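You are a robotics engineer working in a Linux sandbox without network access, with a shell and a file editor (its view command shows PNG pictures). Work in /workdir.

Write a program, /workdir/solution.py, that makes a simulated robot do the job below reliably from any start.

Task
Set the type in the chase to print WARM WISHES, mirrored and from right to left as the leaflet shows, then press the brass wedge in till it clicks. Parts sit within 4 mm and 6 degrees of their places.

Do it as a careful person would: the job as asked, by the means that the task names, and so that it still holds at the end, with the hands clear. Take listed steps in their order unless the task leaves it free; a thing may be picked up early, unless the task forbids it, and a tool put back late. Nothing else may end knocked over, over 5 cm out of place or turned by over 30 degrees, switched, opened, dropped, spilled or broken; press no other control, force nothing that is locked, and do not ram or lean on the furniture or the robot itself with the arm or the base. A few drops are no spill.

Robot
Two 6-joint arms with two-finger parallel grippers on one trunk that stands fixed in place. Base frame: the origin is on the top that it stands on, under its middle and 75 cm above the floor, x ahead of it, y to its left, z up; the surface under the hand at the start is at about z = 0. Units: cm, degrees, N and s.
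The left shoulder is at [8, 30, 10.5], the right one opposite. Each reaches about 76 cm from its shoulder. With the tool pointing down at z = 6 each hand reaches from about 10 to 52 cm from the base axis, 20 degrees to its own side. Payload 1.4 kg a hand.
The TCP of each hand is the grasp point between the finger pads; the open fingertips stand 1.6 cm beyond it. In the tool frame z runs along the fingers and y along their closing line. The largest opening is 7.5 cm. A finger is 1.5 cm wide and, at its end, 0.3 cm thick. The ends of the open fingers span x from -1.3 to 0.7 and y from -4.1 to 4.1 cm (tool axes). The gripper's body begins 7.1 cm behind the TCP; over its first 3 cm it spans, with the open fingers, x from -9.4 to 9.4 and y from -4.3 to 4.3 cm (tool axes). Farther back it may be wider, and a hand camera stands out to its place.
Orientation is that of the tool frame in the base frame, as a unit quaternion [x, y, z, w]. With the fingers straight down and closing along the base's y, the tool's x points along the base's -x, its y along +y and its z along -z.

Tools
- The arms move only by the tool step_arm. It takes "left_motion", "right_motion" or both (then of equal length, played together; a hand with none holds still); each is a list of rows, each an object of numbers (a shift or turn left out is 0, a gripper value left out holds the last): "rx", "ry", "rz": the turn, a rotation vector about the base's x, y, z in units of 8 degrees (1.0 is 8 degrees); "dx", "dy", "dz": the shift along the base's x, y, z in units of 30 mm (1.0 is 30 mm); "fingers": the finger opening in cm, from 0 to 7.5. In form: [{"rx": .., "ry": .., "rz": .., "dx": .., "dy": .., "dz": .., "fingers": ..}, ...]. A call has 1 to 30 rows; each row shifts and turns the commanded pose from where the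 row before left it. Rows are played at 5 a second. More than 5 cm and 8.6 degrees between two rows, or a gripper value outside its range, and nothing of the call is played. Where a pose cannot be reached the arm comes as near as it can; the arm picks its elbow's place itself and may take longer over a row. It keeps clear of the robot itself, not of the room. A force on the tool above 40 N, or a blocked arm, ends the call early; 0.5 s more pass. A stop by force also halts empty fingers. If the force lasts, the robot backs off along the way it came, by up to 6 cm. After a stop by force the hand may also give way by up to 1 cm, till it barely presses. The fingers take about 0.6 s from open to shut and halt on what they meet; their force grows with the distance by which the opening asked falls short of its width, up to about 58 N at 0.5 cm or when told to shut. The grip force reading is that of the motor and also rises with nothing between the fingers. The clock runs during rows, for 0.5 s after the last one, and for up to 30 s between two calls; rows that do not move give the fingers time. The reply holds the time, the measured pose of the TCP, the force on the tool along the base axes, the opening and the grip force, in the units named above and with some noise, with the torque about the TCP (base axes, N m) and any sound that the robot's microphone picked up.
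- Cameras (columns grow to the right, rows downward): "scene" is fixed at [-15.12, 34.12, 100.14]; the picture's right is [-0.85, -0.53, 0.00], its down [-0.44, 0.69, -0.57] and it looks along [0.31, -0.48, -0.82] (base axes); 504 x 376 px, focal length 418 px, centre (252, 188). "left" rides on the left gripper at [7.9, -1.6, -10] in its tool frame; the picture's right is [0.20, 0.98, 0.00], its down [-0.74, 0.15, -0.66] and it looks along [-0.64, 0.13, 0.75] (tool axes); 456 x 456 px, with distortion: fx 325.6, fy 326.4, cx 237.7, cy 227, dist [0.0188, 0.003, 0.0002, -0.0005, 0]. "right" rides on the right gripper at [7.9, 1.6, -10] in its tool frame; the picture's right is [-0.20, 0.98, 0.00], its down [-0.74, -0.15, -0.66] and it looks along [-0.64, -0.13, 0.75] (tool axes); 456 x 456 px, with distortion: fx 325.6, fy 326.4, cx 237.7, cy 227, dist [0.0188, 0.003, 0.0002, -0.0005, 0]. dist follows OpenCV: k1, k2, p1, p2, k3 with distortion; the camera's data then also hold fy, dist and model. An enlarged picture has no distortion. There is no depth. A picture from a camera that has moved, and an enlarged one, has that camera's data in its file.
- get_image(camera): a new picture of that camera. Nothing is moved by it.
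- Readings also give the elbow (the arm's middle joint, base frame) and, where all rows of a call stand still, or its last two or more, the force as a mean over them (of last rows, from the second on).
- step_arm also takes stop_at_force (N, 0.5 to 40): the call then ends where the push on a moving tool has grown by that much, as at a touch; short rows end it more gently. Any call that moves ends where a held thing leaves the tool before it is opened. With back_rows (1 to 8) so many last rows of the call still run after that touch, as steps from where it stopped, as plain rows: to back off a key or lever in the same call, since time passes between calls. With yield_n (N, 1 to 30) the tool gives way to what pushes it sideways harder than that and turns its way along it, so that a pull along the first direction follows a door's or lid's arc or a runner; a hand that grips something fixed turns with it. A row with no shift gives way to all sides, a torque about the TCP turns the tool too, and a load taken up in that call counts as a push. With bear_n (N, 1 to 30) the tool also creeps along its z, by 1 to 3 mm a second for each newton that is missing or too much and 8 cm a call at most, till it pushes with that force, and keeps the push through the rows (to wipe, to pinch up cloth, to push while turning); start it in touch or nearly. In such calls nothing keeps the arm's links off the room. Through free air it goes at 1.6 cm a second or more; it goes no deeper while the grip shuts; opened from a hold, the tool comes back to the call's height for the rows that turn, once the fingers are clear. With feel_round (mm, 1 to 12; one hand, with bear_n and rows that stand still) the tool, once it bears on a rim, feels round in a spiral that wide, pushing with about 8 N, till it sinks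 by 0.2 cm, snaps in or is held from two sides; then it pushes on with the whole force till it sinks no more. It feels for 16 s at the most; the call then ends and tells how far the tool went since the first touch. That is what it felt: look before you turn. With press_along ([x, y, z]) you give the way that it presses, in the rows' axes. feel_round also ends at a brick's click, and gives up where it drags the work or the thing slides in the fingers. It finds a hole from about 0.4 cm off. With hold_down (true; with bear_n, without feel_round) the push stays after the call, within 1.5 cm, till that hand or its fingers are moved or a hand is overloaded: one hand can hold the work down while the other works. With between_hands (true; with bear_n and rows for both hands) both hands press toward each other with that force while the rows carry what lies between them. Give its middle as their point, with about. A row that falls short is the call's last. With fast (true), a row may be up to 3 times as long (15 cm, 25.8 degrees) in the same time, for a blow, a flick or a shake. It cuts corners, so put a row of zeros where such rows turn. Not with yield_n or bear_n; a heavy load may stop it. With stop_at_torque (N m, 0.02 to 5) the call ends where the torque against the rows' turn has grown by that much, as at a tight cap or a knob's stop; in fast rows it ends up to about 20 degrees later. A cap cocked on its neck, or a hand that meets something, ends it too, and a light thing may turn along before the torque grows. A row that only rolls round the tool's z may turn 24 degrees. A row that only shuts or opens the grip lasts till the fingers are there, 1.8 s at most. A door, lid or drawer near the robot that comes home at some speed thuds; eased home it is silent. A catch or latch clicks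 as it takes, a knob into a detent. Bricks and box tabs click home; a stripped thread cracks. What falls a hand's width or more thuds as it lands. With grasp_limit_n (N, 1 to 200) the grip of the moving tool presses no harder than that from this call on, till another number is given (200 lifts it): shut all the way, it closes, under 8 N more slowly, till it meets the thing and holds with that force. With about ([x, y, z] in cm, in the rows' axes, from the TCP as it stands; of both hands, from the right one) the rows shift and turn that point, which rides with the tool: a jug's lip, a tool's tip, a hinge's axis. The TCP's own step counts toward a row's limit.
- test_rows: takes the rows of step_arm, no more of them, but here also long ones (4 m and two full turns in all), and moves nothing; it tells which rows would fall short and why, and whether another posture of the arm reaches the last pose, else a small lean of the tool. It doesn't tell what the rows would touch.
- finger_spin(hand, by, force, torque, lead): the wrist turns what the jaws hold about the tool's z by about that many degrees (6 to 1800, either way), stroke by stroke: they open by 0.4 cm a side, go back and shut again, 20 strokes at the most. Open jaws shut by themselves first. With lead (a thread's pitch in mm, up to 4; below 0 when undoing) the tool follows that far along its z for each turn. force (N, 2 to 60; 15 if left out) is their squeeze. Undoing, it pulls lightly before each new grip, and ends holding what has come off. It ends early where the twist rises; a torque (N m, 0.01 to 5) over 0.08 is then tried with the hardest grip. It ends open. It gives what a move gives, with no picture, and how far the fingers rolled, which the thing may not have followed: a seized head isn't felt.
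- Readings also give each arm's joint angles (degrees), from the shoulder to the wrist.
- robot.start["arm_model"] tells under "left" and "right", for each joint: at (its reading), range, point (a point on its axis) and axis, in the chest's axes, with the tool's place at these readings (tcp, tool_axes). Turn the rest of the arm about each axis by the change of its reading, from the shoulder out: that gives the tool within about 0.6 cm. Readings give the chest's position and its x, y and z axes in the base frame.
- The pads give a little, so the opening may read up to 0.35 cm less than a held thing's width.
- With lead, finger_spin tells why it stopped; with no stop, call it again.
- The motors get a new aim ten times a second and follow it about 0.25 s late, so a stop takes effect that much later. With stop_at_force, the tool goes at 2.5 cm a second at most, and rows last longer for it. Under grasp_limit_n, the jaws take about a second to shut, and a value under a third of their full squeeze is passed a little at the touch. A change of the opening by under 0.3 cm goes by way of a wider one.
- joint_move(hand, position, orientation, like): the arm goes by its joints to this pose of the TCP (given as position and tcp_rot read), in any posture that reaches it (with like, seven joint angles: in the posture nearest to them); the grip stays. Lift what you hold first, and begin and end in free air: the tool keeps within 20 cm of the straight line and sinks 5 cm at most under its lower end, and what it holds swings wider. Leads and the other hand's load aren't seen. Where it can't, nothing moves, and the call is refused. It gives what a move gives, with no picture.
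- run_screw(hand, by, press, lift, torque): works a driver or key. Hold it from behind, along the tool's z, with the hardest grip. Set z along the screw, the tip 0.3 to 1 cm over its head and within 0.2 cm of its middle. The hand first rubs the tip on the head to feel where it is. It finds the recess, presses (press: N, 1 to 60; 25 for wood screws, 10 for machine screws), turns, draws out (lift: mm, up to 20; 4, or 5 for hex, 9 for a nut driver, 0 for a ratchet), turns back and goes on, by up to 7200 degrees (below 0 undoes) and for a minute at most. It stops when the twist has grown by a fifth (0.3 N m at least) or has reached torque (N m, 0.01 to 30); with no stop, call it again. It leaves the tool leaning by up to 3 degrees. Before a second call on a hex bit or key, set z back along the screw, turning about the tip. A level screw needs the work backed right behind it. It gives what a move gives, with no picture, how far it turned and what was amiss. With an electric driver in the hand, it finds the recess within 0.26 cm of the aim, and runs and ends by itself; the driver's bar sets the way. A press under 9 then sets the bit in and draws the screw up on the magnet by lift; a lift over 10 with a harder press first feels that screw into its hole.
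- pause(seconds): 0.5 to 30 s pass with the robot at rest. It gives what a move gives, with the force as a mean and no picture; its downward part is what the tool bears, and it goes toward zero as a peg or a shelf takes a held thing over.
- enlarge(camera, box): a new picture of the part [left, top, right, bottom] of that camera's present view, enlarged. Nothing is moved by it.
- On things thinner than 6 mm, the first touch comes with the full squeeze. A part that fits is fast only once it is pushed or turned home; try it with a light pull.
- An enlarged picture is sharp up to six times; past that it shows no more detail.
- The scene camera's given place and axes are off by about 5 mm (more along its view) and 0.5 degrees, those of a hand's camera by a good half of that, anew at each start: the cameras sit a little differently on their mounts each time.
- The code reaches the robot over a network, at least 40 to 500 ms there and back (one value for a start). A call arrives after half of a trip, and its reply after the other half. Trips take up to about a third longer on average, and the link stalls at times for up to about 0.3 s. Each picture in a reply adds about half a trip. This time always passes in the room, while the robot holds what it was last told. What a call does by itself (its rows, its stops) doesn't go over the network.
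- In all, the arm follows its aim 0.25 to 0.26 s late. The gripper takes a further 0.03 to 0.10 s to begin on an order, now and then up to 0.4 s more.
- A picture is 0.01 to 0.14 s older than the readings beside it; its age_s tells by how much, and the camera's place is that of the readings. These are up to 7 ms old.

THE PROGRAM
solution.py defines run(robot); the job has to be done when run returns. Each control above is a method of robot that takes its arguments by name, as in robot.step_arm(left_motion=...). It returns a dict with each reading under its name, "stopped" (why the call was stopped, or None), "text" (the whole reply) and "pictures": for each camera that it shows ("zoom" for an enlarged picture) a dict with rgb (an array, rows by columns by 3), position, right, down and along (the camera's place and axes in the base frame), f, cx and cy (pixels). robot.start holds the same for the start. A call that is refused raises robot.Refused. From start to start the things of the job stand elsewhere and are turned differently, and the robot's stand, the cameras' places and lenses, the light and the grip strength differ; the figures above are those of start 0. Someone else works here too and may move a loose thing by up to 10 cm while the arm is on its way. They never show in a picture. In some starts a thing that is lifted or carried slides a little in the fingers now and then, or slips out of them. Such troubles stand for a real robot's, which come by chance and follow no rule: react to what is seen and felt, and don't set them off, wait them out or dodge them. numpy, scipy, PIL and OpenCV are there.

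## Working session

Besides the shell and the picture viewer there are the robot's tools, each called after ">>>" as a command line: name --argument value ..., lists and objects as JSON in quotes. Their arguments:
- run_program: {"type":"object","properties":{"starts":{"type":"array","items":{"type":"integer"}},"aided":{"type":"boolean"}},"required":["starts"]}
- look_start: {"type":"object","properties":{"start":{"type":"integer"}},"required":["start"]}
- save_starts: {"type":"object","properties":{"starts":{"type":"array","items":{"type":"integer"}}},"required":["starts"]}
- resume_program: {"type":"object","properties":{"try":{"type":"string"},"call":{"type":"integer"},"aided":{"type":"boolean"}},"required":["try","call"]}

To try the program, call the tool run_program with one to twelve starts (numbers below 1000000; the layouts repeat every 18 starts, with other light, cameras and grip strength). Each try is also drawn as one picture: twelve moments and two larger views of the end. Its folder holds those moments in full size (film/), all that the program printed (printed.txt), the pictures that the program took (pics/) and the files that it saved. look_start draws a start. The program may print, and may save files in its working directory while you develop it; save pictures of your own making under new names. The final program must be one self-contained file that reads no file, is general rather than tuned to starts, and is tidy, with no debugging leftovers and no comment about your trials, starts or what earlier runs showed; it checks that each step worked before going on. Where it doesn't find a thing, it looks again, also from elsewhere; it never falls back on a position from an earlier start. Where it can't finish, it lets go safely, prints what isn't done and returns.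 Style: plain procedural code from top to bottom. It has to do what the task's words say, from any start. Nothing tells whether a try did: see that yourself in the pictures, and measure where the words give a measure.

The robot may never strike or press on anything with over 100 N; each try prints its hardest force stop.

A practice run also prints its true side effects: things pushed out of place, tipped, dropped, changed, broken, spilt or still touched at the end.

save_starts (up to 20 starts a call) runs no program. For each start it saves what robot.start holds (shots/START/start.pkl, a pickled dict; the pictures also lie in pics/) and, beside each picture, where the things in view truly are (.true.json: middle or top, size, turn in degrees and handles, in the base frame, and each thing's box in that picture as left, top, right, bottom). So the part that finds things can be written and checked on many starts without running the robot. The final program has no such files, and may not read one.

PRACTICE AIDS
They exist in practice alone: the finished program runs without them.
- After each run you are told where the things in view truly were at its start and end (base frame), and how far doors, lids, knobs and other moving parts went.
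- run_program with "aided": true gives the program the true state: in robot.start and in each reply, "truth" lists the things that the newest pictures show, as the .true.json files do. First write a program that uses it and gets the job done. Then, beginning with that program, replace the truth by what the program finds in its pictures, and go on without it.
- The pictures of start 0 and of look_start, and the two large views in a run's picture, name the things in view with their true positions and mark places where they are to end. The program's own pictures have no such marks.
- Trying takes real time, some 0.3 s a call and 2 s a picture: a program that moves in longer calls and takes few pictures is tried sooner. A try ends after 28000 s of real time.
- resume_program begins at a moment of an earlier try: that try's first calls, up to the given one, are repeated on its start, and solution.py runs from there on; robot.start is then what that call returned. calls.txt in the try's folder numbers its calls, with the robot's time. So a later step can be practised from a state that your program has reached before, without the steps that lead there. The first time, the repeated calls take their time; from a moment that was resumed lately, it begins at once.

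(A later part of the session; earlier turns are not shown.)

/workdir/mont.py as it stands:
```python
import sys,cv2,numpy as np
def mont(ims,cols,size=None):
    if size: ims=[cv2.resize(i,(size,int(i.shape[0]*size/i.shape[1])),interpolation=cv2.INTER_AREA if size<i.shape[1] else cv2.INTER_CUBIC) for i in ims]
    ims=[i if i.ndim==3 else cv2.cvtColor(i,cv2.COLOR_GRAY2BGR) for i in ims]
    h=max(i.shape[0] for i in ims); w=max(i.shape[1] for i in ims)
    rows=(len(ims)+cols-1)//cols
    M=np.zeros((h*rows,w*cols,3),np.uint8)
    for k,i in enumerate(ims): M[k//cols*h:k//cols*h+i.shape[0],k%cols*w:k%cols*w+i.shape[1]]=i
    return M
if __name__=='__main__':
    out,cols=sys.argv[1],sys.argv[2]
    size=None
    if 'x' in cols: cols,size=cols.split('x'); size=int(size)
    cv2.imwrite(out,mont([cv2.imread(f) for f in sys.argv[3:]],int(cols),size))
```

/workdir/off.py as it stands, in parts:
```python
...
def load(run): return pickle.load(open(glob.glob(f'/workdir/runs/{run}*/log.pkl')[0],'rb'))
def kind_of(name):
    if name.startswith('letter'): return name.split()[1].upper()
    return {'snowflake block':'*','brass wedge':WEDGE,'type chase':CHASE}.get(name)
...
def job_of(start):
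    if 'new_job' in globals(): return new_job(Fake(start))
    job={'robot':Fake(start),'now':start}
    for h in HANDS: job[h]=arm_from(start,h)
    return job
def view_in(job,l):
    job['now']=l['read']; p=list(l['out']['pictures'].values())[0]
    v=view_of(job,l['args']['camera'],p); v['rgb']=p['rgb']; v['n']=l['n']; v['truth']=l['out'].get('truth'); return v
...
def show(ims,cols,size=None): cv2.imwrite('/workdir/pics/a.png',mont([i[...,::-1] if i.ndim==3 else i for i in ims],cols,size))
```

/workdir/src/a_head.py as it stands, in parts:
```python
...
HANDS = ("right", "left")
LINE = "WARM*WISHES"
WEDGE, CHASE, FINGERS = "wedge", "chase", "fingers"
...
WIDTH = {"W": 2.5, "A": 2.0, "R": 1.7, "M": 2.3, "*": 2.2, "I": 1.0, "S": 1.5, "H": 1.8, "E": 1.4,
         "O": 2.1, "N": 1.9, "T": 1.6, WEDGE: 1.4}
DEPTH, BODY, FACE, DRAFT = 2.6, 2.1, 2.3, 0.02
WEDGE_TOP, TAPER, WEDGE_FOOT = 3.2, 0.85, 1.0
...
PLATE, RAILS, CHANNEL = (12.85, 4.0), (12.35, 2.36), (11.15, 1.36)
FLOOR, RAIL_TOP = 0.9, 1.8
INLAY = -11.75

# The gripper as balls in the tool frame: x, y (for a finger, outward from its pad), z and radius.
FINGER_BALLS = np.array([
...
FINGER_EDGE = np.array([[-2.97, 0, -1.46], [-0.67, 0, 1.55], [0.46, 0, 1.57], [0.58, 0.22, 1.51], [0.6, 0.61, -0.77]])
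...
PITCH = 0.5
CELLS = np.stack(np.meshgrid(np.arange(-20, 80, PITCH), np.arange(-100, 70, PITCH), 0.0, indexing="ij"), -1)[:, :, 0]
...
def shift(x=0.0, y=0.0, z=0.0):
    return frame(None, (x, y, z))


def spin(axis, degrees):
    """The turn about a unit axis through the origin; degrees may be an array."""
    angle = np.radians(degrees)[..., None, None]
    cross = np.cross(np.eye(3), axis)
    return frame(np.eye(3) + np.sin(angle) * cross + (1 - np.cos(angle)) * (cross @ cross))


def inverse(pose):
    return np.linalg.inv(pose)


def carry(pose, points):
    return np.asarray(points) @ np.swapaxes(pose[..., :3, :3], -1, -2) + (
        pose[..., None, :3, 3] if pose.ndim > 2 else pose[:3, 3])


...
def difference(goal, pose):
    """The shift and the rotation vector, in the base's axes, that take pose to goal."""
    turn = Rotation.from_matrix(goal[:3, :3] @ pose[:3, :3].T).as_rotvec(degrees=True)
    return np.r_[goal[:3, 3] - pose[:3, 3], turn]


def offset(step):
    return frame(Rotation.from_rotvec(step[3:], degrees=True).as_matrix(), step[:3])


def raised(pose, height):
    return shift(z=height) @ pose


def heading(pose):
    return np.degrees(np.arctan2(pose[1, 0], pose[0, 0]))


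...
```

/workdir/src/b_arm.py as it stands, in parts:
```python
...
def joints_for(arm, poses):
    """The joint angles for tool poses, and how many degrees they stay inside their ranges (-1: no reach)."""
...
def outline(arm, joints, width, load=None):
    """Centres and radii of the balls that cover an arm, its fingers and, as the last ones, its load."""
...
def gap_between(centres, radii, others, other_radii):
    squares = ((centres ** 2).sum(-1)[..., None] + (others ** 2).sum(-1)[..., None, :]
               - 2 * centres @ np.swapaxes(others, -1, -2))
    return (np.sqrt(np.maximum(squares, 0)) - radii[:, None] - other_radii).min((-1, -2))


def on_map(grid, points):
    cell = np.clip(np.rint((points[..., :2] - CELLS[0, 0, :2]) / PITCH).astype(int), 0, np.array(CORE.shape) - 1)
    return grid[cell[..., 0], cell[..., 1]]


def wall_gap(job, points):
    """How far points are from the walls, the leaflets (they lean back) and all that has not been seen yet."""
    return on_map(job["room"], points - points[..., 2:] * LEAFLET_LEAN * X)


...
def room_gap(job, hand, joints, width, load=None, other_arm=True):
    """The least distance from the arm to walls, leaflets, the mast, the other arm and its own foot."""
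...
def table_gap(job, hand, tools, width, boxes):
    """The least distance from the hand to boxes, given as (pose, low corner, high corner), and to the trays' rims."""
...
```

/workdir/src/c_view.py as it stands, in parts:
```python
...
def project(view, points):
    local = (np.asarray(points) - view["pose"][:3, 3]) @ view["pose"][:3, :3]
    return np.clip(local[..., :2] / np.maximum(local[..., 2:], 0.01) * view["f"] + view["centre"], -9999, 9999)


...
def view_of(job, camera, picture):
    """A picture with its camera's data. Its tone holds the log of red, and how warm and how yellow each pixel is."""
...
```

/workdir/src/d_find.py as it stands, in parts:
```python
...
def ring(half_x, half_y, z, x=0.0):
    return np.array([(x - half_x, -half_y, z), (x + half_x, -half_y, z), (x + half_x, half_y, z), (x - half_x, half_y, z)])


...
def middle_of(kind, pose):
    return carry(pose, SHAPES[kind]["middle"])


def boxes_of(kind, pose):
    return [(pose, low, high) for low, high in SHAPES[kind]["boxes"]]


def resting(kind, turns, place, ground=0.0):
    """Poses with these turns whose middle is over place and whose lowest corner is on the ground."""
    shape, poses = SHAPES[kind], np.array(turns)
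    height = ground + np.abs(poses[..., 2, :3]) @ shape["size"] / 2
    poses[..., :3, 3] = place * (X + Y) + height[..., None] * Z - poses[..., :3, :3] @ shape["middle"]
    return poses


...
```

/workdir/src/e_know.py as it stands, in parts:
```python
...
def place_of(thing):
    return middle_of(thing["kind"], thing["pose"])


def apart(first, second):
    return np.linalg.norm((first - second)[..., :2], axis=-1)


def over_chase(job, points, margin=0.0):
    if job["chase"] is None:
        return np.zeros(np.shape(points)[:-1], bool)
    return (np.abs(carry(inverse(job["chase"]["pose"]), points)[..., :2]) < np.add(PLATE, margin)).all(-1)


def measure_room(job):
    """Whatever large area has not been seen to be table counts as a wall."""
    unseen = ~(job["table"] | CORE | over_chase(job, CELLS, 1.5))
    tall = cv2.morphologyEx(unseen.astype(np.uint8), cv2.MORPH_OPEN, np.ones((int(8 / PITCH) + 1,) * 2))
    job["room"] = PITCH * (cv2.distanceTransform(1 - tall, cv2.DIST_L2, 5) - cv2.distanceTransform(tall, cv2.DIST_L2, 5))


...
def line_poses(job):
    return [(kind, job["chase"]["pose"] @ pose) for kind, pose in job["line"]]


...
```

View /workdir/start0/pics/000_scene.png

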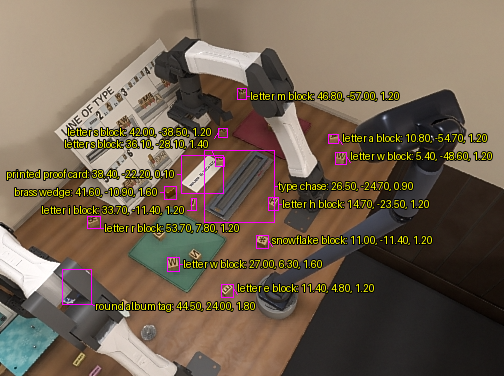

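```bash
cd /workdir && cat > src/f_plan.py <<'EOF'
# ---------------------------------------------------------------- choosing grips and places

FACES = np.array([np.eye(4), spin(Y, 90), spin(Y, -90), spin(X, 90), spin(X, -90), spin(X, 180)])
TURNS_TO_GO = (0, 1, 1, 1, 1, 2)
LEANS = (0, 14, -12, 26, -24, 36, -31, 43)
HOVER, SPREAD = 6.0, 1.7


def face_of(pose):
    """Which of the six ways to lie is nearest to a pose; 0 is upright."""
    return int(np.argmax(FACES[:, 2, :3] @ pose[2, :3]))


def levelled(kind, pose):
    """A thing's pose without the small tilt and depth that are only errors of sight."""
    up = pose[:3, :3] @ FACES[face_of(pose), 2, :3]
    if up[2] < np.cos(np.radians(9)):
        return pose
    turn = offset(np.r_[0, 0, 0, np.degrees(np.cross(up, Z))]) @ pose
    flat = resting(kind, turn, middle_of(kind, pose))
    return raised(flat, max(0.0, (middle_of(kind, pose) - middle_of(kind, flat))[2]))


def grips_on(kind, face):
    """The ways to grip a thing that lies on a face.

    A grip for the line closes across the block's depth, stays above the rails and off the block before it.
    """
    grips = []
    for quarter, lean in product(range(4), LEANS):
        stand = resting(kind, spin(Z, 90 * quarter) @ FACES[face], np.zeros(3))
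        long, thick, high = np.abs(stand[:3, :3]) @ np.minimum(SHAPES[kind]["size"], WEDGE_TOP if kind == WEDGE else [9, 9, BODY])
        tool = spin(Y, 180 - lean)
        finger = carry(tool, FINGER_EDGE)[:, ::2]
        tip = high - 0.9 if face == 0 else max(0.3, high / 2 - 0.5)
        place = np.array([0, tip - finger[:, 1].min()])
        pad = cv2.intersectConvexConvex(np.float32(finger + place), np.float32(ring(9, high, 0)[:, :2]))[1][:, 0]
        place[0] = -(pad[:, 0].mean() if face == 0 else finger[1:4:2, 0].mean())
        for_line = face == 0 and quarter % 2 == 0
        if for_line and kind != WEDGE:
            place[0] -= stand[0, 0] * max(0, ((pad[:, 0] + place[0]) * stand[0, 0]).max() - long / 2 + 0.1)
        area = cv2.intersectConvexConvex(np.float32(finger + place), np.float32(ring(long / 2, high, 0)[:, :2]))[0]
        if area > 0.4:
            tool = shift(place[0], 0, place[1]) @ tool
            flipped = face_of(spin(Y, 90 * np.sign(lean)) @ stand) if abs(lean) > 30 else face
            grips.append({"kind": kind, "in_hand": inverse(tool) @ stand, "width": thick, "lean": lean, "face": face,
                          "flipped": flipped if TURNS_TO_GO[flipped] < TURNS_TO_GO[face] else None,
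                          "for_line": for_line, "cost": abs(lean) / 20 + 4 * max(0, 1 - area)})
    return grips


def obstacles(job, point, but=None):
    """The boxes of all that lies near a point."""
    things = [(thing["kind"], thing["pose"]) for thing in job["things"] if thing is not but] + line_poses(job)
    things = [(kind, levelled(kind, pose)) for kind, pose in things if apart(pose[:3, 3], point).min() < 18]
    return [box for kind, pose in things + [(CHASE, job["chase"]["pose"])] for box in boxes_of(kind, pose)]


def reach_cost(job, hand, tools, width, boxes, lift=0.0):
    """How awkward it is to bring the hand down to each of these poses; infinite where it cannot be done."""
    arm, cost = job[hand], np.full(len(tools), np.inf)
    gaps = table_gap(job, hand, raised(tools, lift), width, boxes)
    good = np.flatnonzero((gaps > 0.02) & (carry(tools, FINGER_EDGE)[..., 2].min(1) > 0.15)
                          & (apart(tools[:, :3, 3], arm["points"][0]) < 68))
    cost[good] = 2 * np.clip(0.6 - gaps[good], 0, 1)
    for height in (0, HOVER):
        if len(good):
            joints, spare = joints_for(arm, raised(tools[good], height))
            room = room_gap(job, hand, joints, width, other_arm=False)
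            cost[good] += np.clip(14 - spare, 0, 14) / 6 + np.clip(3 - room, 0, 3) ** 2 / 4
            cost[good[(spare < 3) | (room < 0.2)]] = np.inf
            good = good[np.isfinite(cost[good])]
    for shunned_hand, tool in job["shunned"]:
        alike = (np.abs(tools[:, :3, 3] - tool[:3, 3]).max(1) < 2) & (np.abs(tools - tool)[:, :3, :3].max((1, 2)) < 0.15)
        cost[alike] += 5 * (shunned_hand == hand)
    return cost


def slots_for(job, kind):
    """Where the next part goes, in the chase's frame; both ways round if that makes no difference."""
    end = CHANNEL[0] - sum(WIDTH[before] + KERN for before, _ in job["line"]) - KERN
    slot = shift(end - WIDTH[kind] / 2, 0, FLOOR)
    return [slot, slot @ spin(Z, 180)] if kind == WEDGE else [slot]


def entry_of(kind, slot):
    """Where a part goes down between the rails, clear of the one before it."""
    return slot if kind == WEDGE else shift(-ENTRY_GAP) @ slot


def line_grips(job, kind):
    """The grips with which a part can be set into its slot, each with its hand, its slot and its cost."""
    grips = []
    for hand, slot in product(HANDS, slots_for(job, kind)):
        options = [grip for grip in grips_on(kind, 0) if grip["for_line"]]
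        poses = job["chase"]["pose"] @ entry_of(kind, slot)
        tools = np.array([poses @ inverse(grip["in_hand"]) for grip in options])
        costs = reach_cost(job, hand, tools, DEPTH + 0.8, obstacles(job, poses[:3, 3]), 0.35)
        grips += [{**grip, "hand": hand, "slot": slot, "cost": grip["cost"] + cost}
                  for grip, cost in zip(options, costs) if cost < np.inf]
    if kind in "I*":
        grips += [{**grip, "in_hand": grip["in_hand"] @ spin(Z, 180), "slot": grip["slot"] @ spin(Z, 180)} for grip in grips]
    return grips


def any_grips(kind, face):
    return [{**grip, "hand": hand} for hand in HANDS for grip in grips_on(kind, face)]


def grip_costs(job, grips, poses, boxes):
    """For each grip and each pose of the thing, the cost of holding it so."""
    return np.array([grip["cost"] + reach_cost(job, grip["hand"], poses @ inverse(grip["in_hand"]), grip["width"] + SPREAD, boxes)
                     for grip in grips]).reshape(len(grips), len(poses))


def free_spots(job, near):
    """Points on bare wood with room around them, the ones nearest to a point first."""
    bare = cv2.distanceTransform(job["wood"].astype(np.uint8), cv2.DIST_L2, 5) * PITCH
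    free = (bare > 2.5) & (job["room"] > 8) & ~over_chase(job, CELLS, 4.5)
    for thing in job["things"]:
        free &= apart(CELLS, place_of(thing)) > 6.5
    reach = [apart(CELLS, job[hand]["points"][0]) for hand in HANDS]
    cost = apart(CELLS, near) + 2 * np.abs(np.minimum(*reach) - 31) + np.clip(np.maximum(*reach) - 45, 0, 12)
    cost[~free] = np.inf
    spots = []
    while len(spots) < 12 and cost.min() < np.inf:
        spots.append(CELLS[np.unravel_index(cost.argmin(), cost.shape)])
        cost[apart(CELLS, spots[-1]) < 5] = np.inf
    return np.array(spots)


def plan_move(job, thing, wanted=True):
    """The next move for a thing as (grip, pose to put it down in), or None. The pose is None for the line.

    A wanted thing that cannot go into the line at once is put where it lies better, and turned toward upright.
    """
    kind = thing["kind"]
    pose, place = levelled(kind, thing["pose"]), place_of(thing)
    face, boxes = face_of(pose), obstacles(job, place, thing)
    to_line = line_grips(job, kind) if wanted else []
    if face == 0 and to_line:
        costs = grip_costs(job, to_line, pose[None], boxes)[:, 0]
        if costs.min() < 9:
            return to_line[costs.argmin()], None
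    grips = any_grips(kind, face)
    costs = grip_costs(job, grips, pose[None], boxes)[:, 0]
    spots = free_spots(job, (place + job["chase"]["pose"][:3, 3]) / 2)
    if not len(spots):
        return None
    spots = np.repeat(spots, 12, axis=0)
    turns, boxes = spin(Z, np.arange(len(spots)) * 30.0), obstacles(job, spots, thing)
    onward, best = {}, (np.inf, None)
    for rank, index in enumerate(np.argsort(costs)[:np.isfinite(costs).sum()]):
        grip = grips[index]
        ends = [(face, 0)] * (rank < 8) + [(grip["flipped"], short) for short in (0, 7, 13, 19) if grip["flipped"] is not None]
        for end, short in ends:
            if end not in onward:
                useful = to_line if end == 0 else [item for item in any_grips(kind, end) if item["flipped"] is not None]
                later = grip_costs(job, useful, resting(kind, turns @ FACES[end], spots), boxes)
                onward[end] = 25 * TURNS_TO_GO[end] + later.min(0, initial=15)
            lag = spin(grip["in_hand"][1, :3], -short * np.sign(grip["lean"]))
            puts = resting(kind, turns @ FACES[end] @ lag, spots)
            total = (costs[index] + short / 3 + onward[end] + np.arange(len(spots)) / 150
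                     + grip_costs(job, [grip], puts, boxes)[0])
            if total.min() < best[0]:
                best = total.min(), (grip, puts[total.argmin()])
    return best[1]

EOF
python - <<'EOF'
import re
s=open('/workdir/src/a_head.py').read()
s=s.replace("INLAY = -11.75\n","INLAY = -11.75\nKERN, ENTRY_GAP = 0.02, 0.8\n")
open('/workdir/src/a_head.py','w').write(s)
EOF
cat > t21.py <<'EOF'
from off import *
import json
def thing_of(t):
    k=kind_of(t['name']); turn=spin(Z,t['yaw'])
    if t['tilt']>45: turn=turn@spin(Y,90)
    p=resting(k,turn,np.array(t['centre']),t.get('foot_top_z',[max(0,t['centre'][2]-1.2)])[0] if t['tilt']<45 else 0)
    return dict(kind=k,pose=p,sure=True,score=9)
for s in eval(sys.argv[1]):
    st=pickle.load(open(f'shots/{s}/start.pkl','rb')); job=job_of(st)
    if s==0: print(job['right']['range'].T)
    T=[thing_of(t) for t in json.load(open(f'shots/{s}/pics/000_scene.true.json'))['things'] if kind_of(t['name'])]
    job['chase']=[t for t in T if t['kind']==CHASE][0]; job['things']=[t for t in T if t['kind']!=CHASE]
    P=np.array([place_of(t) for t in job['things']])
    lx=44.5 if s in(5,8) else 49.5
    job['table']=(CELLS[...,1]>min(-46.5,P[:,1].min()-4.5))&(CELLS[...,0]>-5)&(CELLS[...,0]<66)
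    near=P[(P[:,0]>lx-3.5)]
    lo=max([-42]+[y+4 for y in near[:,1] if y<-25]); hi=min([0]+[y-4 for y in near[:,1] if y>-25])
    job['table']&=~((CELLS[...,0]>lx)&(CELLS[...,1]>lo)&(CELLS[...,1]<hi)); job['wood']=job['table']&(CELLS[...,0]>0)&(np.minimum(*(apart(CELLS,job[h]['points'][0]) for h in HANDS))>9); measure_room(job)
    out=[]; t0=time.time()
    for k in [*LINE,WEDGE]:
        c=[t for t in job['things'] if t['kind']==k]
        if not c: out.append(k+':none')
        else:
            t=c[0]; txt=k+':'
            for n in range(5):
                m=plan_move(job,t)
                if m is None: txt+='FAIL%s'%place_of(t)[:2].round(); break
                g,put=m; txt+=f"{g['hand'][0]}{g['lean']}"
                if put is None: txt+='(%.0f)'%g['cost'] if g['cost']>2.5 else ''; break
                txt+='%s%s>'%(put[:2,3].round().astype(int).tolist(),'' if face_of(put)==g['face'] else 'flip%.0f'%np.degrees(np.arccos(np.abs(put[2,:3]).max()))); t['pose']=levelled(k,put) if np.abs(put[2,:3]).max()>.99 else resting(k,spin(Z,heading(put@FACES[face_of(put)].T))@FACES[face_of(put)],put[:3,3])
            job['things']=[x for x in job['things'] if x is not t]; out.append(txt)
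        job['line'].append((k,slots_for(job,k)[0]))
    print(s,' '.join(out),'%.0fs'%(time.time()-t0),flush=True)
EOF
export OMP_NUM_THREADS=1; (python t21.py "range(0,9)" > a.txt 2>&1 &  python t21.py "range(9,18)" > b.txt 2>&1; wait); cat a.txt b.txt
```

```text
[[-148.  -88.    2.  -88.    2. -118.]
 [ 173.  118.  175.   88.  178.  118.]]
0 W:r14 A:r-12[34, -44]>r0 R:l26[27, -7]>r0 M:FAIL[ 47. -57.] *:r0 W:r-31(3) I:r0 S:r0 H:r-12 E:r0 S:r0[37, -32]>r0 wedge:r14 6s
1 W:r0 A:r-12 R:l26 M:r0 *:l26 W:r43[36, -38]>r0 I:r0 S:r0[35, -16]>r0 H:r0 E:r0[18, -2]>r0 S:r-12[18, -2]>r0 wedge:r0 6s
2 W:l43[32, -8]>r14 A:r0 R:l0[23, -4]>r0 M:r43(3) *:r0 W:r0 I:r14(3) S:r0[28, -9]>r0 H:r43[36, -38]>r0 E:l-31[26, -6]flip13>r0 S:r-31[36, -36]>r0 wedge:r0 7s
3 W:r14 A:l36 R:l0[24, 5]>r0 M:r0 *:l26 W:r0 I:r0 S:r0 H:r43[37, -29]>r0 E:l14 S:none wedge:l14 4s
4 W:r14[32, -4]>r0 A:r14 R:l14 M:r0 *:l14 W:r0 I:r14 S:r0 H:r14 E:l0 S:FAIL[ 13. -30.] wedge:none 4s
5 W:l0[20, 2]>r0 A:r0[17, -1]>r0 R:r0 M:r0 *:r-12 W:none I:l43(5) S:r0(3) H:FAIL[  4. -48.] E:r0 S:r0(3) wedge:r0(3) 4s
6 W:l0[18, 2]>r0 A:r-31[10, 0]>r0 R:l14 M:r-12[36, -20]>r0 *:l14 W:r14 I:none S:l14[18, 2]>l0 H:l0 E:r0[18, -2]>l0 S:l26 wedge:r14 7s
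7 W:l36 A:FAIL[  5. -45.] R:l26 M:none *:none W:r0[37, -30]>r0 I:r0 S:r-12[17, -6]>r0 H:r0 E:r14 S:r0 wedge:r0 5s
8 W:l43(3) A:r14 R:r0 M:FAIL[  1. -47.] *:r43(3) W:r0 I:r0 S:r0[32, -18]>r0 H:r0[34, -18]>r0 E:r0[18, -2]>r0 S:r14 wedge:r0 6s
9 W:r26 A:r0 R:r26 M:r26 *:r0 W:r0 I:none S:r-31[24, -5]>r0 H:r43(3) E:r0 S:r14 wedge:r0 4s
10 W:l14[36, -8]>r0 A:r0[36, -8]>r0 R:r-12 M:r0 *:r14 W:r-24[36, -21]>r0 I:l26(3) S:r26 H:r14 E:r0 S:r14 wedge:l14 5s
11 W:r26(3) A:r0 R:r0 M:r0 *:none W:r26 I:r0 S:r36(3) H:r43(3) E:r26 S:r0 wedge:r0 2s
12 W:r0[12, 0]>r0 A:r0 R:r0[12, 0]>r0 M:l43(3) *:r14 W:r0 I:l0(3) S:l43(3) H:l0 E:l0 S:r0[21, -3]>l0 wedge:l14 6s
13 W:FAIL[ 15. -30.] A:r-24[36, -40]>r0 R:r-12 M:r14 *:r14 W:r0[36, -41]>r0 I:r0 S:r0 H:r0 E:r0 S:r43[32, -58]>r0 wedge:r14 4s
14 W:l0 A:r-24[28, -9]>r0 R:l0 M:none *:none W:l14 I:l-12[29, 10]>l0 S:r-12 H:l26 E:r-12[28, -8]>r0 S:r26[30, -11]>r14 wedge:l14 8s
15 W:r0 A:r0 R:l26 M:r0[36, -15]>r0 *:r26 W:r0 I:l14(3) S:r-24[19, -2]>r0 H:r0 E:r0 S:r-12[19, -2]>r0 wedge:r43[36, -11]flip7>r14 7s
16 W:r0 A:r0 R:l26 M:none *:l26 W:r0 I:r0 S:r26 H:r-12 E:r14 S:r-24[18, -2]>r0 wedge:r14 3s
17 W:l14[25, 6]>r0 A:r0 R:l14 M:l43(3) *:l14 W:r0 I:l0 S:r-12 H:r14 E:l0 S:r0 wedge:l14 4s
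```

```bash
cd /workdir && cat > t22.py <<'EOF'
src=open('t21.py').read().split("    out=[]; t0")[0]
src+='''
    for t in job['things']:
        k=t['kind']; pose=levelled(k,t['pose']); boxes=obstacles(job,place_of(t),t); G=any_grips(k,face_of(pose))
        c=grip_costs(job,G,pose[None],boxes)[:,0]
        if np.isfinite(c).sum()>2: continue
        print(s,k,place_of(t),heading(pose),'n ok',np.isfinite(c).sum(),'base',job['right']['points'][0],'wall',on_map(job['room'],place_of(t)))
        R=[]
        for g in G:
            tool=pose@inverse(g['in_hand']); h=g['hand']; w=g['width']+SPREAD
            j,sp=joints_for(job[h],[tool,raised(tool,HOVER)])
            if sp.min()<-.5 and sp.max()<-.5 and h=='left': continue
            ce,ra=outline(job[h],j,w)
            own=gap_between(ce[:,10:],ra[10:],ce[:,:5],ra[:5]); wall=(wall_gap(job,ce[:,4:])-ra[4:]); tg=table_gap(job,h,tool[None],w,boxes)[0]
            R.append((min(sp.min()/3,own.min(),wall.min(),tg),f"   {h[0]} yaw {heading(tool@spin(Y,g['lean']-180)):.0f} lean {g['lean']} spare {sp.round()} own {own.round(1)} wall {wall.min(1).round(1)} b{wall[0].argmin()+4} tab {tg:.1f} j {j[0].round()}"))
        for r in sorted(R,reverse=True)[:3]: print(r[1])
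'''
exec(src)
EOF
python t22.py "range(18)"
```

```text
[[-148.  -88.    2.  -88.    2. -118.]
 [ 173.  118.  175.   88.  178.  118.]]
0 M [ 46.8  -57.     1.15] -127.00000000000001 n ok 0 base [  5.99 -30.01   6.42] wall 4.5
   r yaw -37 lean 43 spare [68. 69.] own [22.5 23.4] wall [0.1 0.1] b46 tab 2.2 j [-33.  23. 107.   6.  93.   3.]
   r yaw 53 lean -31 spare [-1. -1.] own [20.6 21. ] wall [1.1 1.8] b9 tab 1.5 j [-19.  75.  18.  97. 119. -70.]
   r yaw -127 lean 43 spare [-1. -1.] own [19.8 19.7] wall [0.1 1.1] b33 tab 2.2 j [-23.  72.  18. 102. 132. 108.]
1 W [ 40.9  -52.9    1.15] 31.0 n ok 1 base [  6.  -30.    6.4] wall 4.5
   r yaw -59 lean 43 spare [53. 62.] own [20.8 21.8] wall [0.6 0.6] b46 tab 2.2 j [-27.  12. 122.   8. 111.  25.]
   r yaw -59 lean 36 spare [61. 56.] own [21.7 22.4] wall [-0.4 -0.4] b46 tab 2.2 j [-28.  15. 114.  19. 107.  26.]
   r yaw 31 lean -12 spare [12. -2.] own [18.3 16.8] wall [0.7 0.7] b19 tab 2.2 j [-25.  47.  63.  76. 100. -55.]
2 W [51.6   1.1   1.15] 108.0 n ok 2 base [  6.  -30.    6.4] wall 4.0
   l yaw -72 lean 43 spare [58. 47.] own [25.4 25.8] wall [2.6 2.6] b33 tab 2.2 j [ 25.  40.  78.  29.  60. -38.]
   l yaw -72 lean 36 spare [48. 35.] own [26. 24.] wall [1.6 1.6] b33 tab 2.2 j [ 27.  45.  68.  40.  66. -39.]
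   r yaw 18 lean 26 spare [37. 18.] own [23.2 19.7] wall [0.1 0.2] b42 tab 2.2 j [36. 53. 50. 51. 98. 16.]
2 M [ 35.4  -53.     1.55] -81.0 n ok 1 base [  6.  -30.    6.4] wall 4.5
   r yaw -81 lean 43 spare [51. 54.] own [20.6 21.4] wall [1.6 1.6] b46 tab 1.9 j [-27.   8. 124.  19. 124.  45.]
   r yaw -81 lean 36 spare [57. 47.] own [21.1 21.5] wall [0.1 0.1] b46 tab 2.6 j [-30.  10. 118.  27. 117.  45.]
   r yaw -81 lean 26 spare [51. 37.] own [21.7 21.4] wall [-1.9 -1.9] b46 tab 2.6 j [-34.  15. 110.  37. 109.  44.]
2 H [ 46.6  -52.3    1.15] 52.0 n ok 1 base [  6.  -30.    6.4] wall 5.0
   r yaw -38 lean 43 spare [61. 69.] own [21.7 22.7] wall [0.6 0.6] b46 tab 2.2 j [-27.  19. 114.   5.  98.   8.]
   r yaw -38 lean 36 spare [70. 58.] own [22.8 23.3] wall [0. 0.] b14 tab 2.2 j [-27.  22. 105.  17.  96.   9.]
   r yaw 52 lean -24 spare [ 3. -1.] own [20.9 18. ] wall [-0.3  0.1] b18 tab 1.9 j [-17.  60.  44.  85. 112. -67.]
3 H [ 37.9  -44.6    1.55] 57.00000000000001 n ok 1 base [  6.01 -30.01   6.4 ] wall 5.0
   r yaw -33 lean 43 spare [35. 45.] own [13.9 13.1] wall [0.5 0.5] b14 tab 2.6 j [-22.  -5. 140.   3.  98.   8.]
   r yaw 57 lean -24 spare [23. 11.] own [18.8 17.9] wall [0.1 0.2] b10 tab 1.9 j [ -9.  31.  94.  65. 112. -65.]
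   r yaw -123 lean 36 spare [5. 3.] own [19.4 17.5] wall [-0.4 -0.4] b33 tab 2.6 j [-14.  28.  93.  72. 124. 113.]
4 S [ 13.1  -29.5    1.15] 16.0 n ok 0 base [  5.98 -30.01   6.41] wall 17.0
   l yaw -74 lean 36 spare [49. 30.] own [26.4 23.2] wall [11.5 10.6] b10 tab 2.2 j [84. 55. 51. 39. 96.  8.]
   l yaw -74 lean 43 spare [66. 53.] own [26.4 26.9] wall [13.  11.8] b14 tab 2.2 j [85. 47. 68. 22. 97.  8.]
   r yaw 16 lean 26 spare [14.  9.] own [-2.3 -1.8] wall [6.3 6. ] b9 tab 2.2 j [-11. -74. 158.  73.  79. -24.]
5 H [  3.5  -48.2    1.15] 67.0 n ok 0 base [  5.99 -30.     6.41] wall 5.0
   r yaw -113 lean 43 spare [12. 25.] own [ 1.5 -0.3] wall [ 0.  -2.4] b14 tab 2.2 j [-85. -55. 163.  32. 109.  21.]
   r yaw -113 lean 36 spare [16. 30.] own [1.1 0.3] wall [-0.5 -2.5] b14 tab 2.2 j [-89. -46. 159.  34. 104.  20.]
   r yaw -113 lean 26 spare [23. 35.] own [0.6 1.7] wall [-2.4 -3. ] b33 tab 2.2 j [-94. -34. 152.  38.  98.  17.]
6 A [ 14.2  -29.     1.15] 129.0 n ok 1 base [  6.   -30.01   6.42] wall 17.5
   l yaw -51 lean 43 spare [56. 42.] own [27.  27.2] wall [10.8  9.9] b10 tab 2.2 j [ 87.  52.  59.  32. 114.  28.]
   r yaw -51 lean -31 spare [21.  4.] own [1.7 0.3] wall [0.6 0.6] b10 tab 1.5 j [-29.   1. 141.  67.  79.  19.]
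   r yaw -51 lean -24 spare [22.  6.] own [1.  0.1] wall [1.6 1.6] b10 tab 1.9 j [-27.  -8. 144.  66.  80.  22.]
7 A [  5.2  -44.9    1.15] 79.0 n ok 0 base [  6.   -30.     6.39] wall 4.5
   r yaw -101 lean 36 spare [14. 28.] own [-1.5 -2. ] wall [ 0.1 -0.4] b33 tab 2.2 j [-86. -62. 161.  45.  99.  12.]
   r yaw -101 lean 26 spare [19. 29.] own [-2.2 -0.5] wall [-1.9 -1.9] b10 tab 2.2 j [-90. -47. 156.  46.  95.  10.]
   r yaw -101 lean 43 spare [10. 21.] own [-1.8 -2.5] wall [1.5 0. ] b14 tab 2.2 j [-82. -73. 165.  47. 103.  14.]
8 M [  1.2  -46.8    1.15] -180.0 n ok 0 base [  6.   -30.01   6.41] wall 4.5
   r yaw 90 lean -31 spare [-17. -17.] own [-1.8 -1.4] wall [-2.4 -3.8] b10 tab 1.5 j [-140.  -63.  168.   54.   67.  135.]
   r yaw 0 lean -31 spare [31. 17.] own [6.  6.2] wall [-5.9 -5.9] b10 tab 1.5 j [-65.  -4. 144.  55. 118. -61.]
   r yaw 0 lean -24 spare [30. 17.] own [6.  6.2] wall [-5.9 -5.9] b10 tab 1.9 j [-69. -10. 145.  54. 112. -68.]
9 S [ 13.7  -27.6    1.15] 83.0 n ok 1 base [  6.   -29.99   6.43] wall 22.281395
   l yaw -97 lean 36 spare [52. 38.] own [25.9 23. ] wall [13.8 12.6] b46 tab 1.8 j [ 81.  51.  59.  36.  80. -13.]
   l yaw -97 lean 43 spare [67. 55.] own [26.  26.3] wall [14.7 13.8] b46 tab 1.6 j [ 80.  44.  73.  21.  78. -13.]
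   r yaw -7 lean -31 spare [19.  4.] own [0.3 1.1] wall [5.8 4.9] b5 tab 0.4 j [  2.   5. 137.  69.  85.   8.]
9 H [ 14.2  -55.2    1.15] 103.0 n ok 1 base [  6.   -29.99   6.43] wall 5.0
   r yaw -77 lean 43 spare [19. 31.] own [6.2 4.8] wall [1.6 1.6] b46 tab 2.2 j [-70. -27. 156.   8.  95.   5.]
   r yaw -77 lean 36 spare [26. 37.] own [5.8 5.3] wall [0.1 0.1] b46 tab 2.2 j [-70. -21. 149.  16.  94.   5.]
   r yaw 13 lean -31 spare [27. 14.] own [14.8 14.3] wall [-1.4 -1.4] b10 tab 1.5 j [-47.  20. 116.  61. 117. -56.]
11 H [ 22.2  -52.9    1.55] 61.0 n ok 2 base [  6.   -30.02   6.41] wall 4.5
   r yaw 61 lean -31 spare [25. 25.] own [14.9 14.3] wall [0.7 0.7] b19 tab 1.9 j [-31.   5. 133.  41. 121. -93.]
   r yaw -119 lean 43 spare [39. 31.] own [15.3 15.7] wall [0.6 0.6] b33 tab 2.6 j [-37.   0. 130.  42. 133.  79.]
   r yaw -29 lean 43 spare [26. 37.] own [8. 7.] wall [0. 0.] b14 tab 1.4 j [-66. -19. 149.  13.  66. -29.]
13 W [ 15.1  -30.3    1.15] -77.0 n ok 0 base [  6.   -30.01   6.42] wall 21.870544
   l yaw -77 lean 43 spare [62. 50.] own [26.7 26.6] wall [14.2 13. ] b46 tab 1.3 j [82. 50. 64. 24. 94.  4.]
   r yaw -77 lean -24 spare [23.  6.] own [-0. -0.] wall [5.2 4.3] b6 tab 1.9 j [-42. -12. 147.  65.  77.  32.]
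   r yaw -77 lean -31 spare [22.  5.] own [ 0.3 -0. ] wall [4.  4.6] b6 tab 1.5 j [-44.  -5. 146.  66.  74.  29.]
13 S [ 42.3  -68.8    1.15] -8.0 n ok 2 base [  6.   -30.01   6.42] wall 4.5
   r yaw -98 lean 43 spare [49. 36.] own [25.7 25.3] wall [2.1 2.1] b33 tab 2.2 j [-39.  43.  72.  39. 126.  51.]
   r yaw -98 lean 36 spare [40. 26.] own [25.5 25. ] wall [0.6 0.6] b33 tab 2.2 j [-41.  47.  63.  48. 120.  52.]
   r yaw 172 lean 43 spare [-1. -1.] own [16.5 15.9] wall [2.6 3.6] b10 tab 2.2 j [-41.  71.  20. 108. 114. 145.]
14 A [ 27.2  -43.7    1.15] 129.0 n ok 2 base [  6.   -29.99   6.41] wall 5.0
   r yaw 39 lean -24 spare [25. 12.] own [13.3 12.9] wall [2.2 2.2] b19 tab 1.9 j [-13.  19. 114.  63. 109. -49.]
   r yaw 39 lean -31 spare [21.  8.] own [12.5 11.7] wall [2.6 2.6] b36 tab 1.5 j [-10.  24. 111.  67. 113. -45.]
   r yaw 39 lean -12 spare [31. 17.] own [14.4 14.2] wall [0.2 0.2] b19 tab 2.2 j [-18.  11. 119.  57. 100. -56.]
15 S [ 11.7  -41.3    1.15] 103.0 n ok 2 base [  5.99 -30.01   6.41] wall 5.0
   r yaw 13 lean -31 spare [24.  8.] own [3.9 4.2] wall [1.1 1.1] b10 tab 0.8 j [-25.   2. 139.  64. 108. -34.]
   r yaw 13 lean -24 spare [26. 10.] own [3.7 4.1] wall [0.6 0.6] b10 tab 1.4 j [-28.  -5. 141.  62. 105. -38.]
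   r yaw 13 lean -12 spare [28. 12.] own [2.7 3.7] wall [-0.9 -0.9] b10 tab 2.2 j [-35. -17. 144.  60.  99. -48.]
16 S [ 15.   -36.8    1.15] 174.0 n ok 2 base [  6.01 -29.99   6.39] wall 9.5
   r yaw -6 lean -31 spare [19.  4.] own [0.9 1.3] wall [2.1 2.1] b10 tab 0.4 j [-20.  11. 130.  69.  97. -12.]
   r yaw -6 lean -24 spare [22.  6.] own [0.2 1.3] wall [2.1 2.1] b10 tab 1.4 j [-22.   3. 134.  66.  96. -14.]
   r yaw -96 lean 14 spare [24. 13.] own [-0.1  1.6] wall [1.6 1.6] b10 tab 2.2 j [-37. -39. 151.  61. 102.  58.]
```

```bash
cd /workdir && cat > t23.py <<'EOF'
from off import *
ims=[]
for s,p in ((5,(3.5,-48.2)),(7,(5.2,-44.9)),(8,(1.2,-46.8)),(4,(13.1,-29.5)),(13,(15.1,-30.3)),(0,(46.8,-57))):
    st=pickle.load(open(f'shots/{s}/start.pkl','rb')); job=job_of(st); pic=st['pictures']['scene']
    v=view_of(job,'scene',pic); c=project(v,np.r_[p,1.]); k=4.
    M=np.array([[k,0,220-k*c[0]],[0,k,200-k*c[1]]]); im=cv2.warpAffine(pic['rgb'],M,(440,400),flags=cv2.INTER_CUBIC)
    for dy in range(-14,1,2):
        q=project(v,np.r_[p[0]-3,p[1]+dy,0.])*k+M[:,2]; cv2.circle(im,q.astype(int).tolist(),2,(0,255,0),-1)
    cv2.putText(im,str(s),(3,24),0,.9,(255,255,0),2); ims.append(im)
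show(ims,3)
EOF
python t23.py
```

```text
(no output)
```

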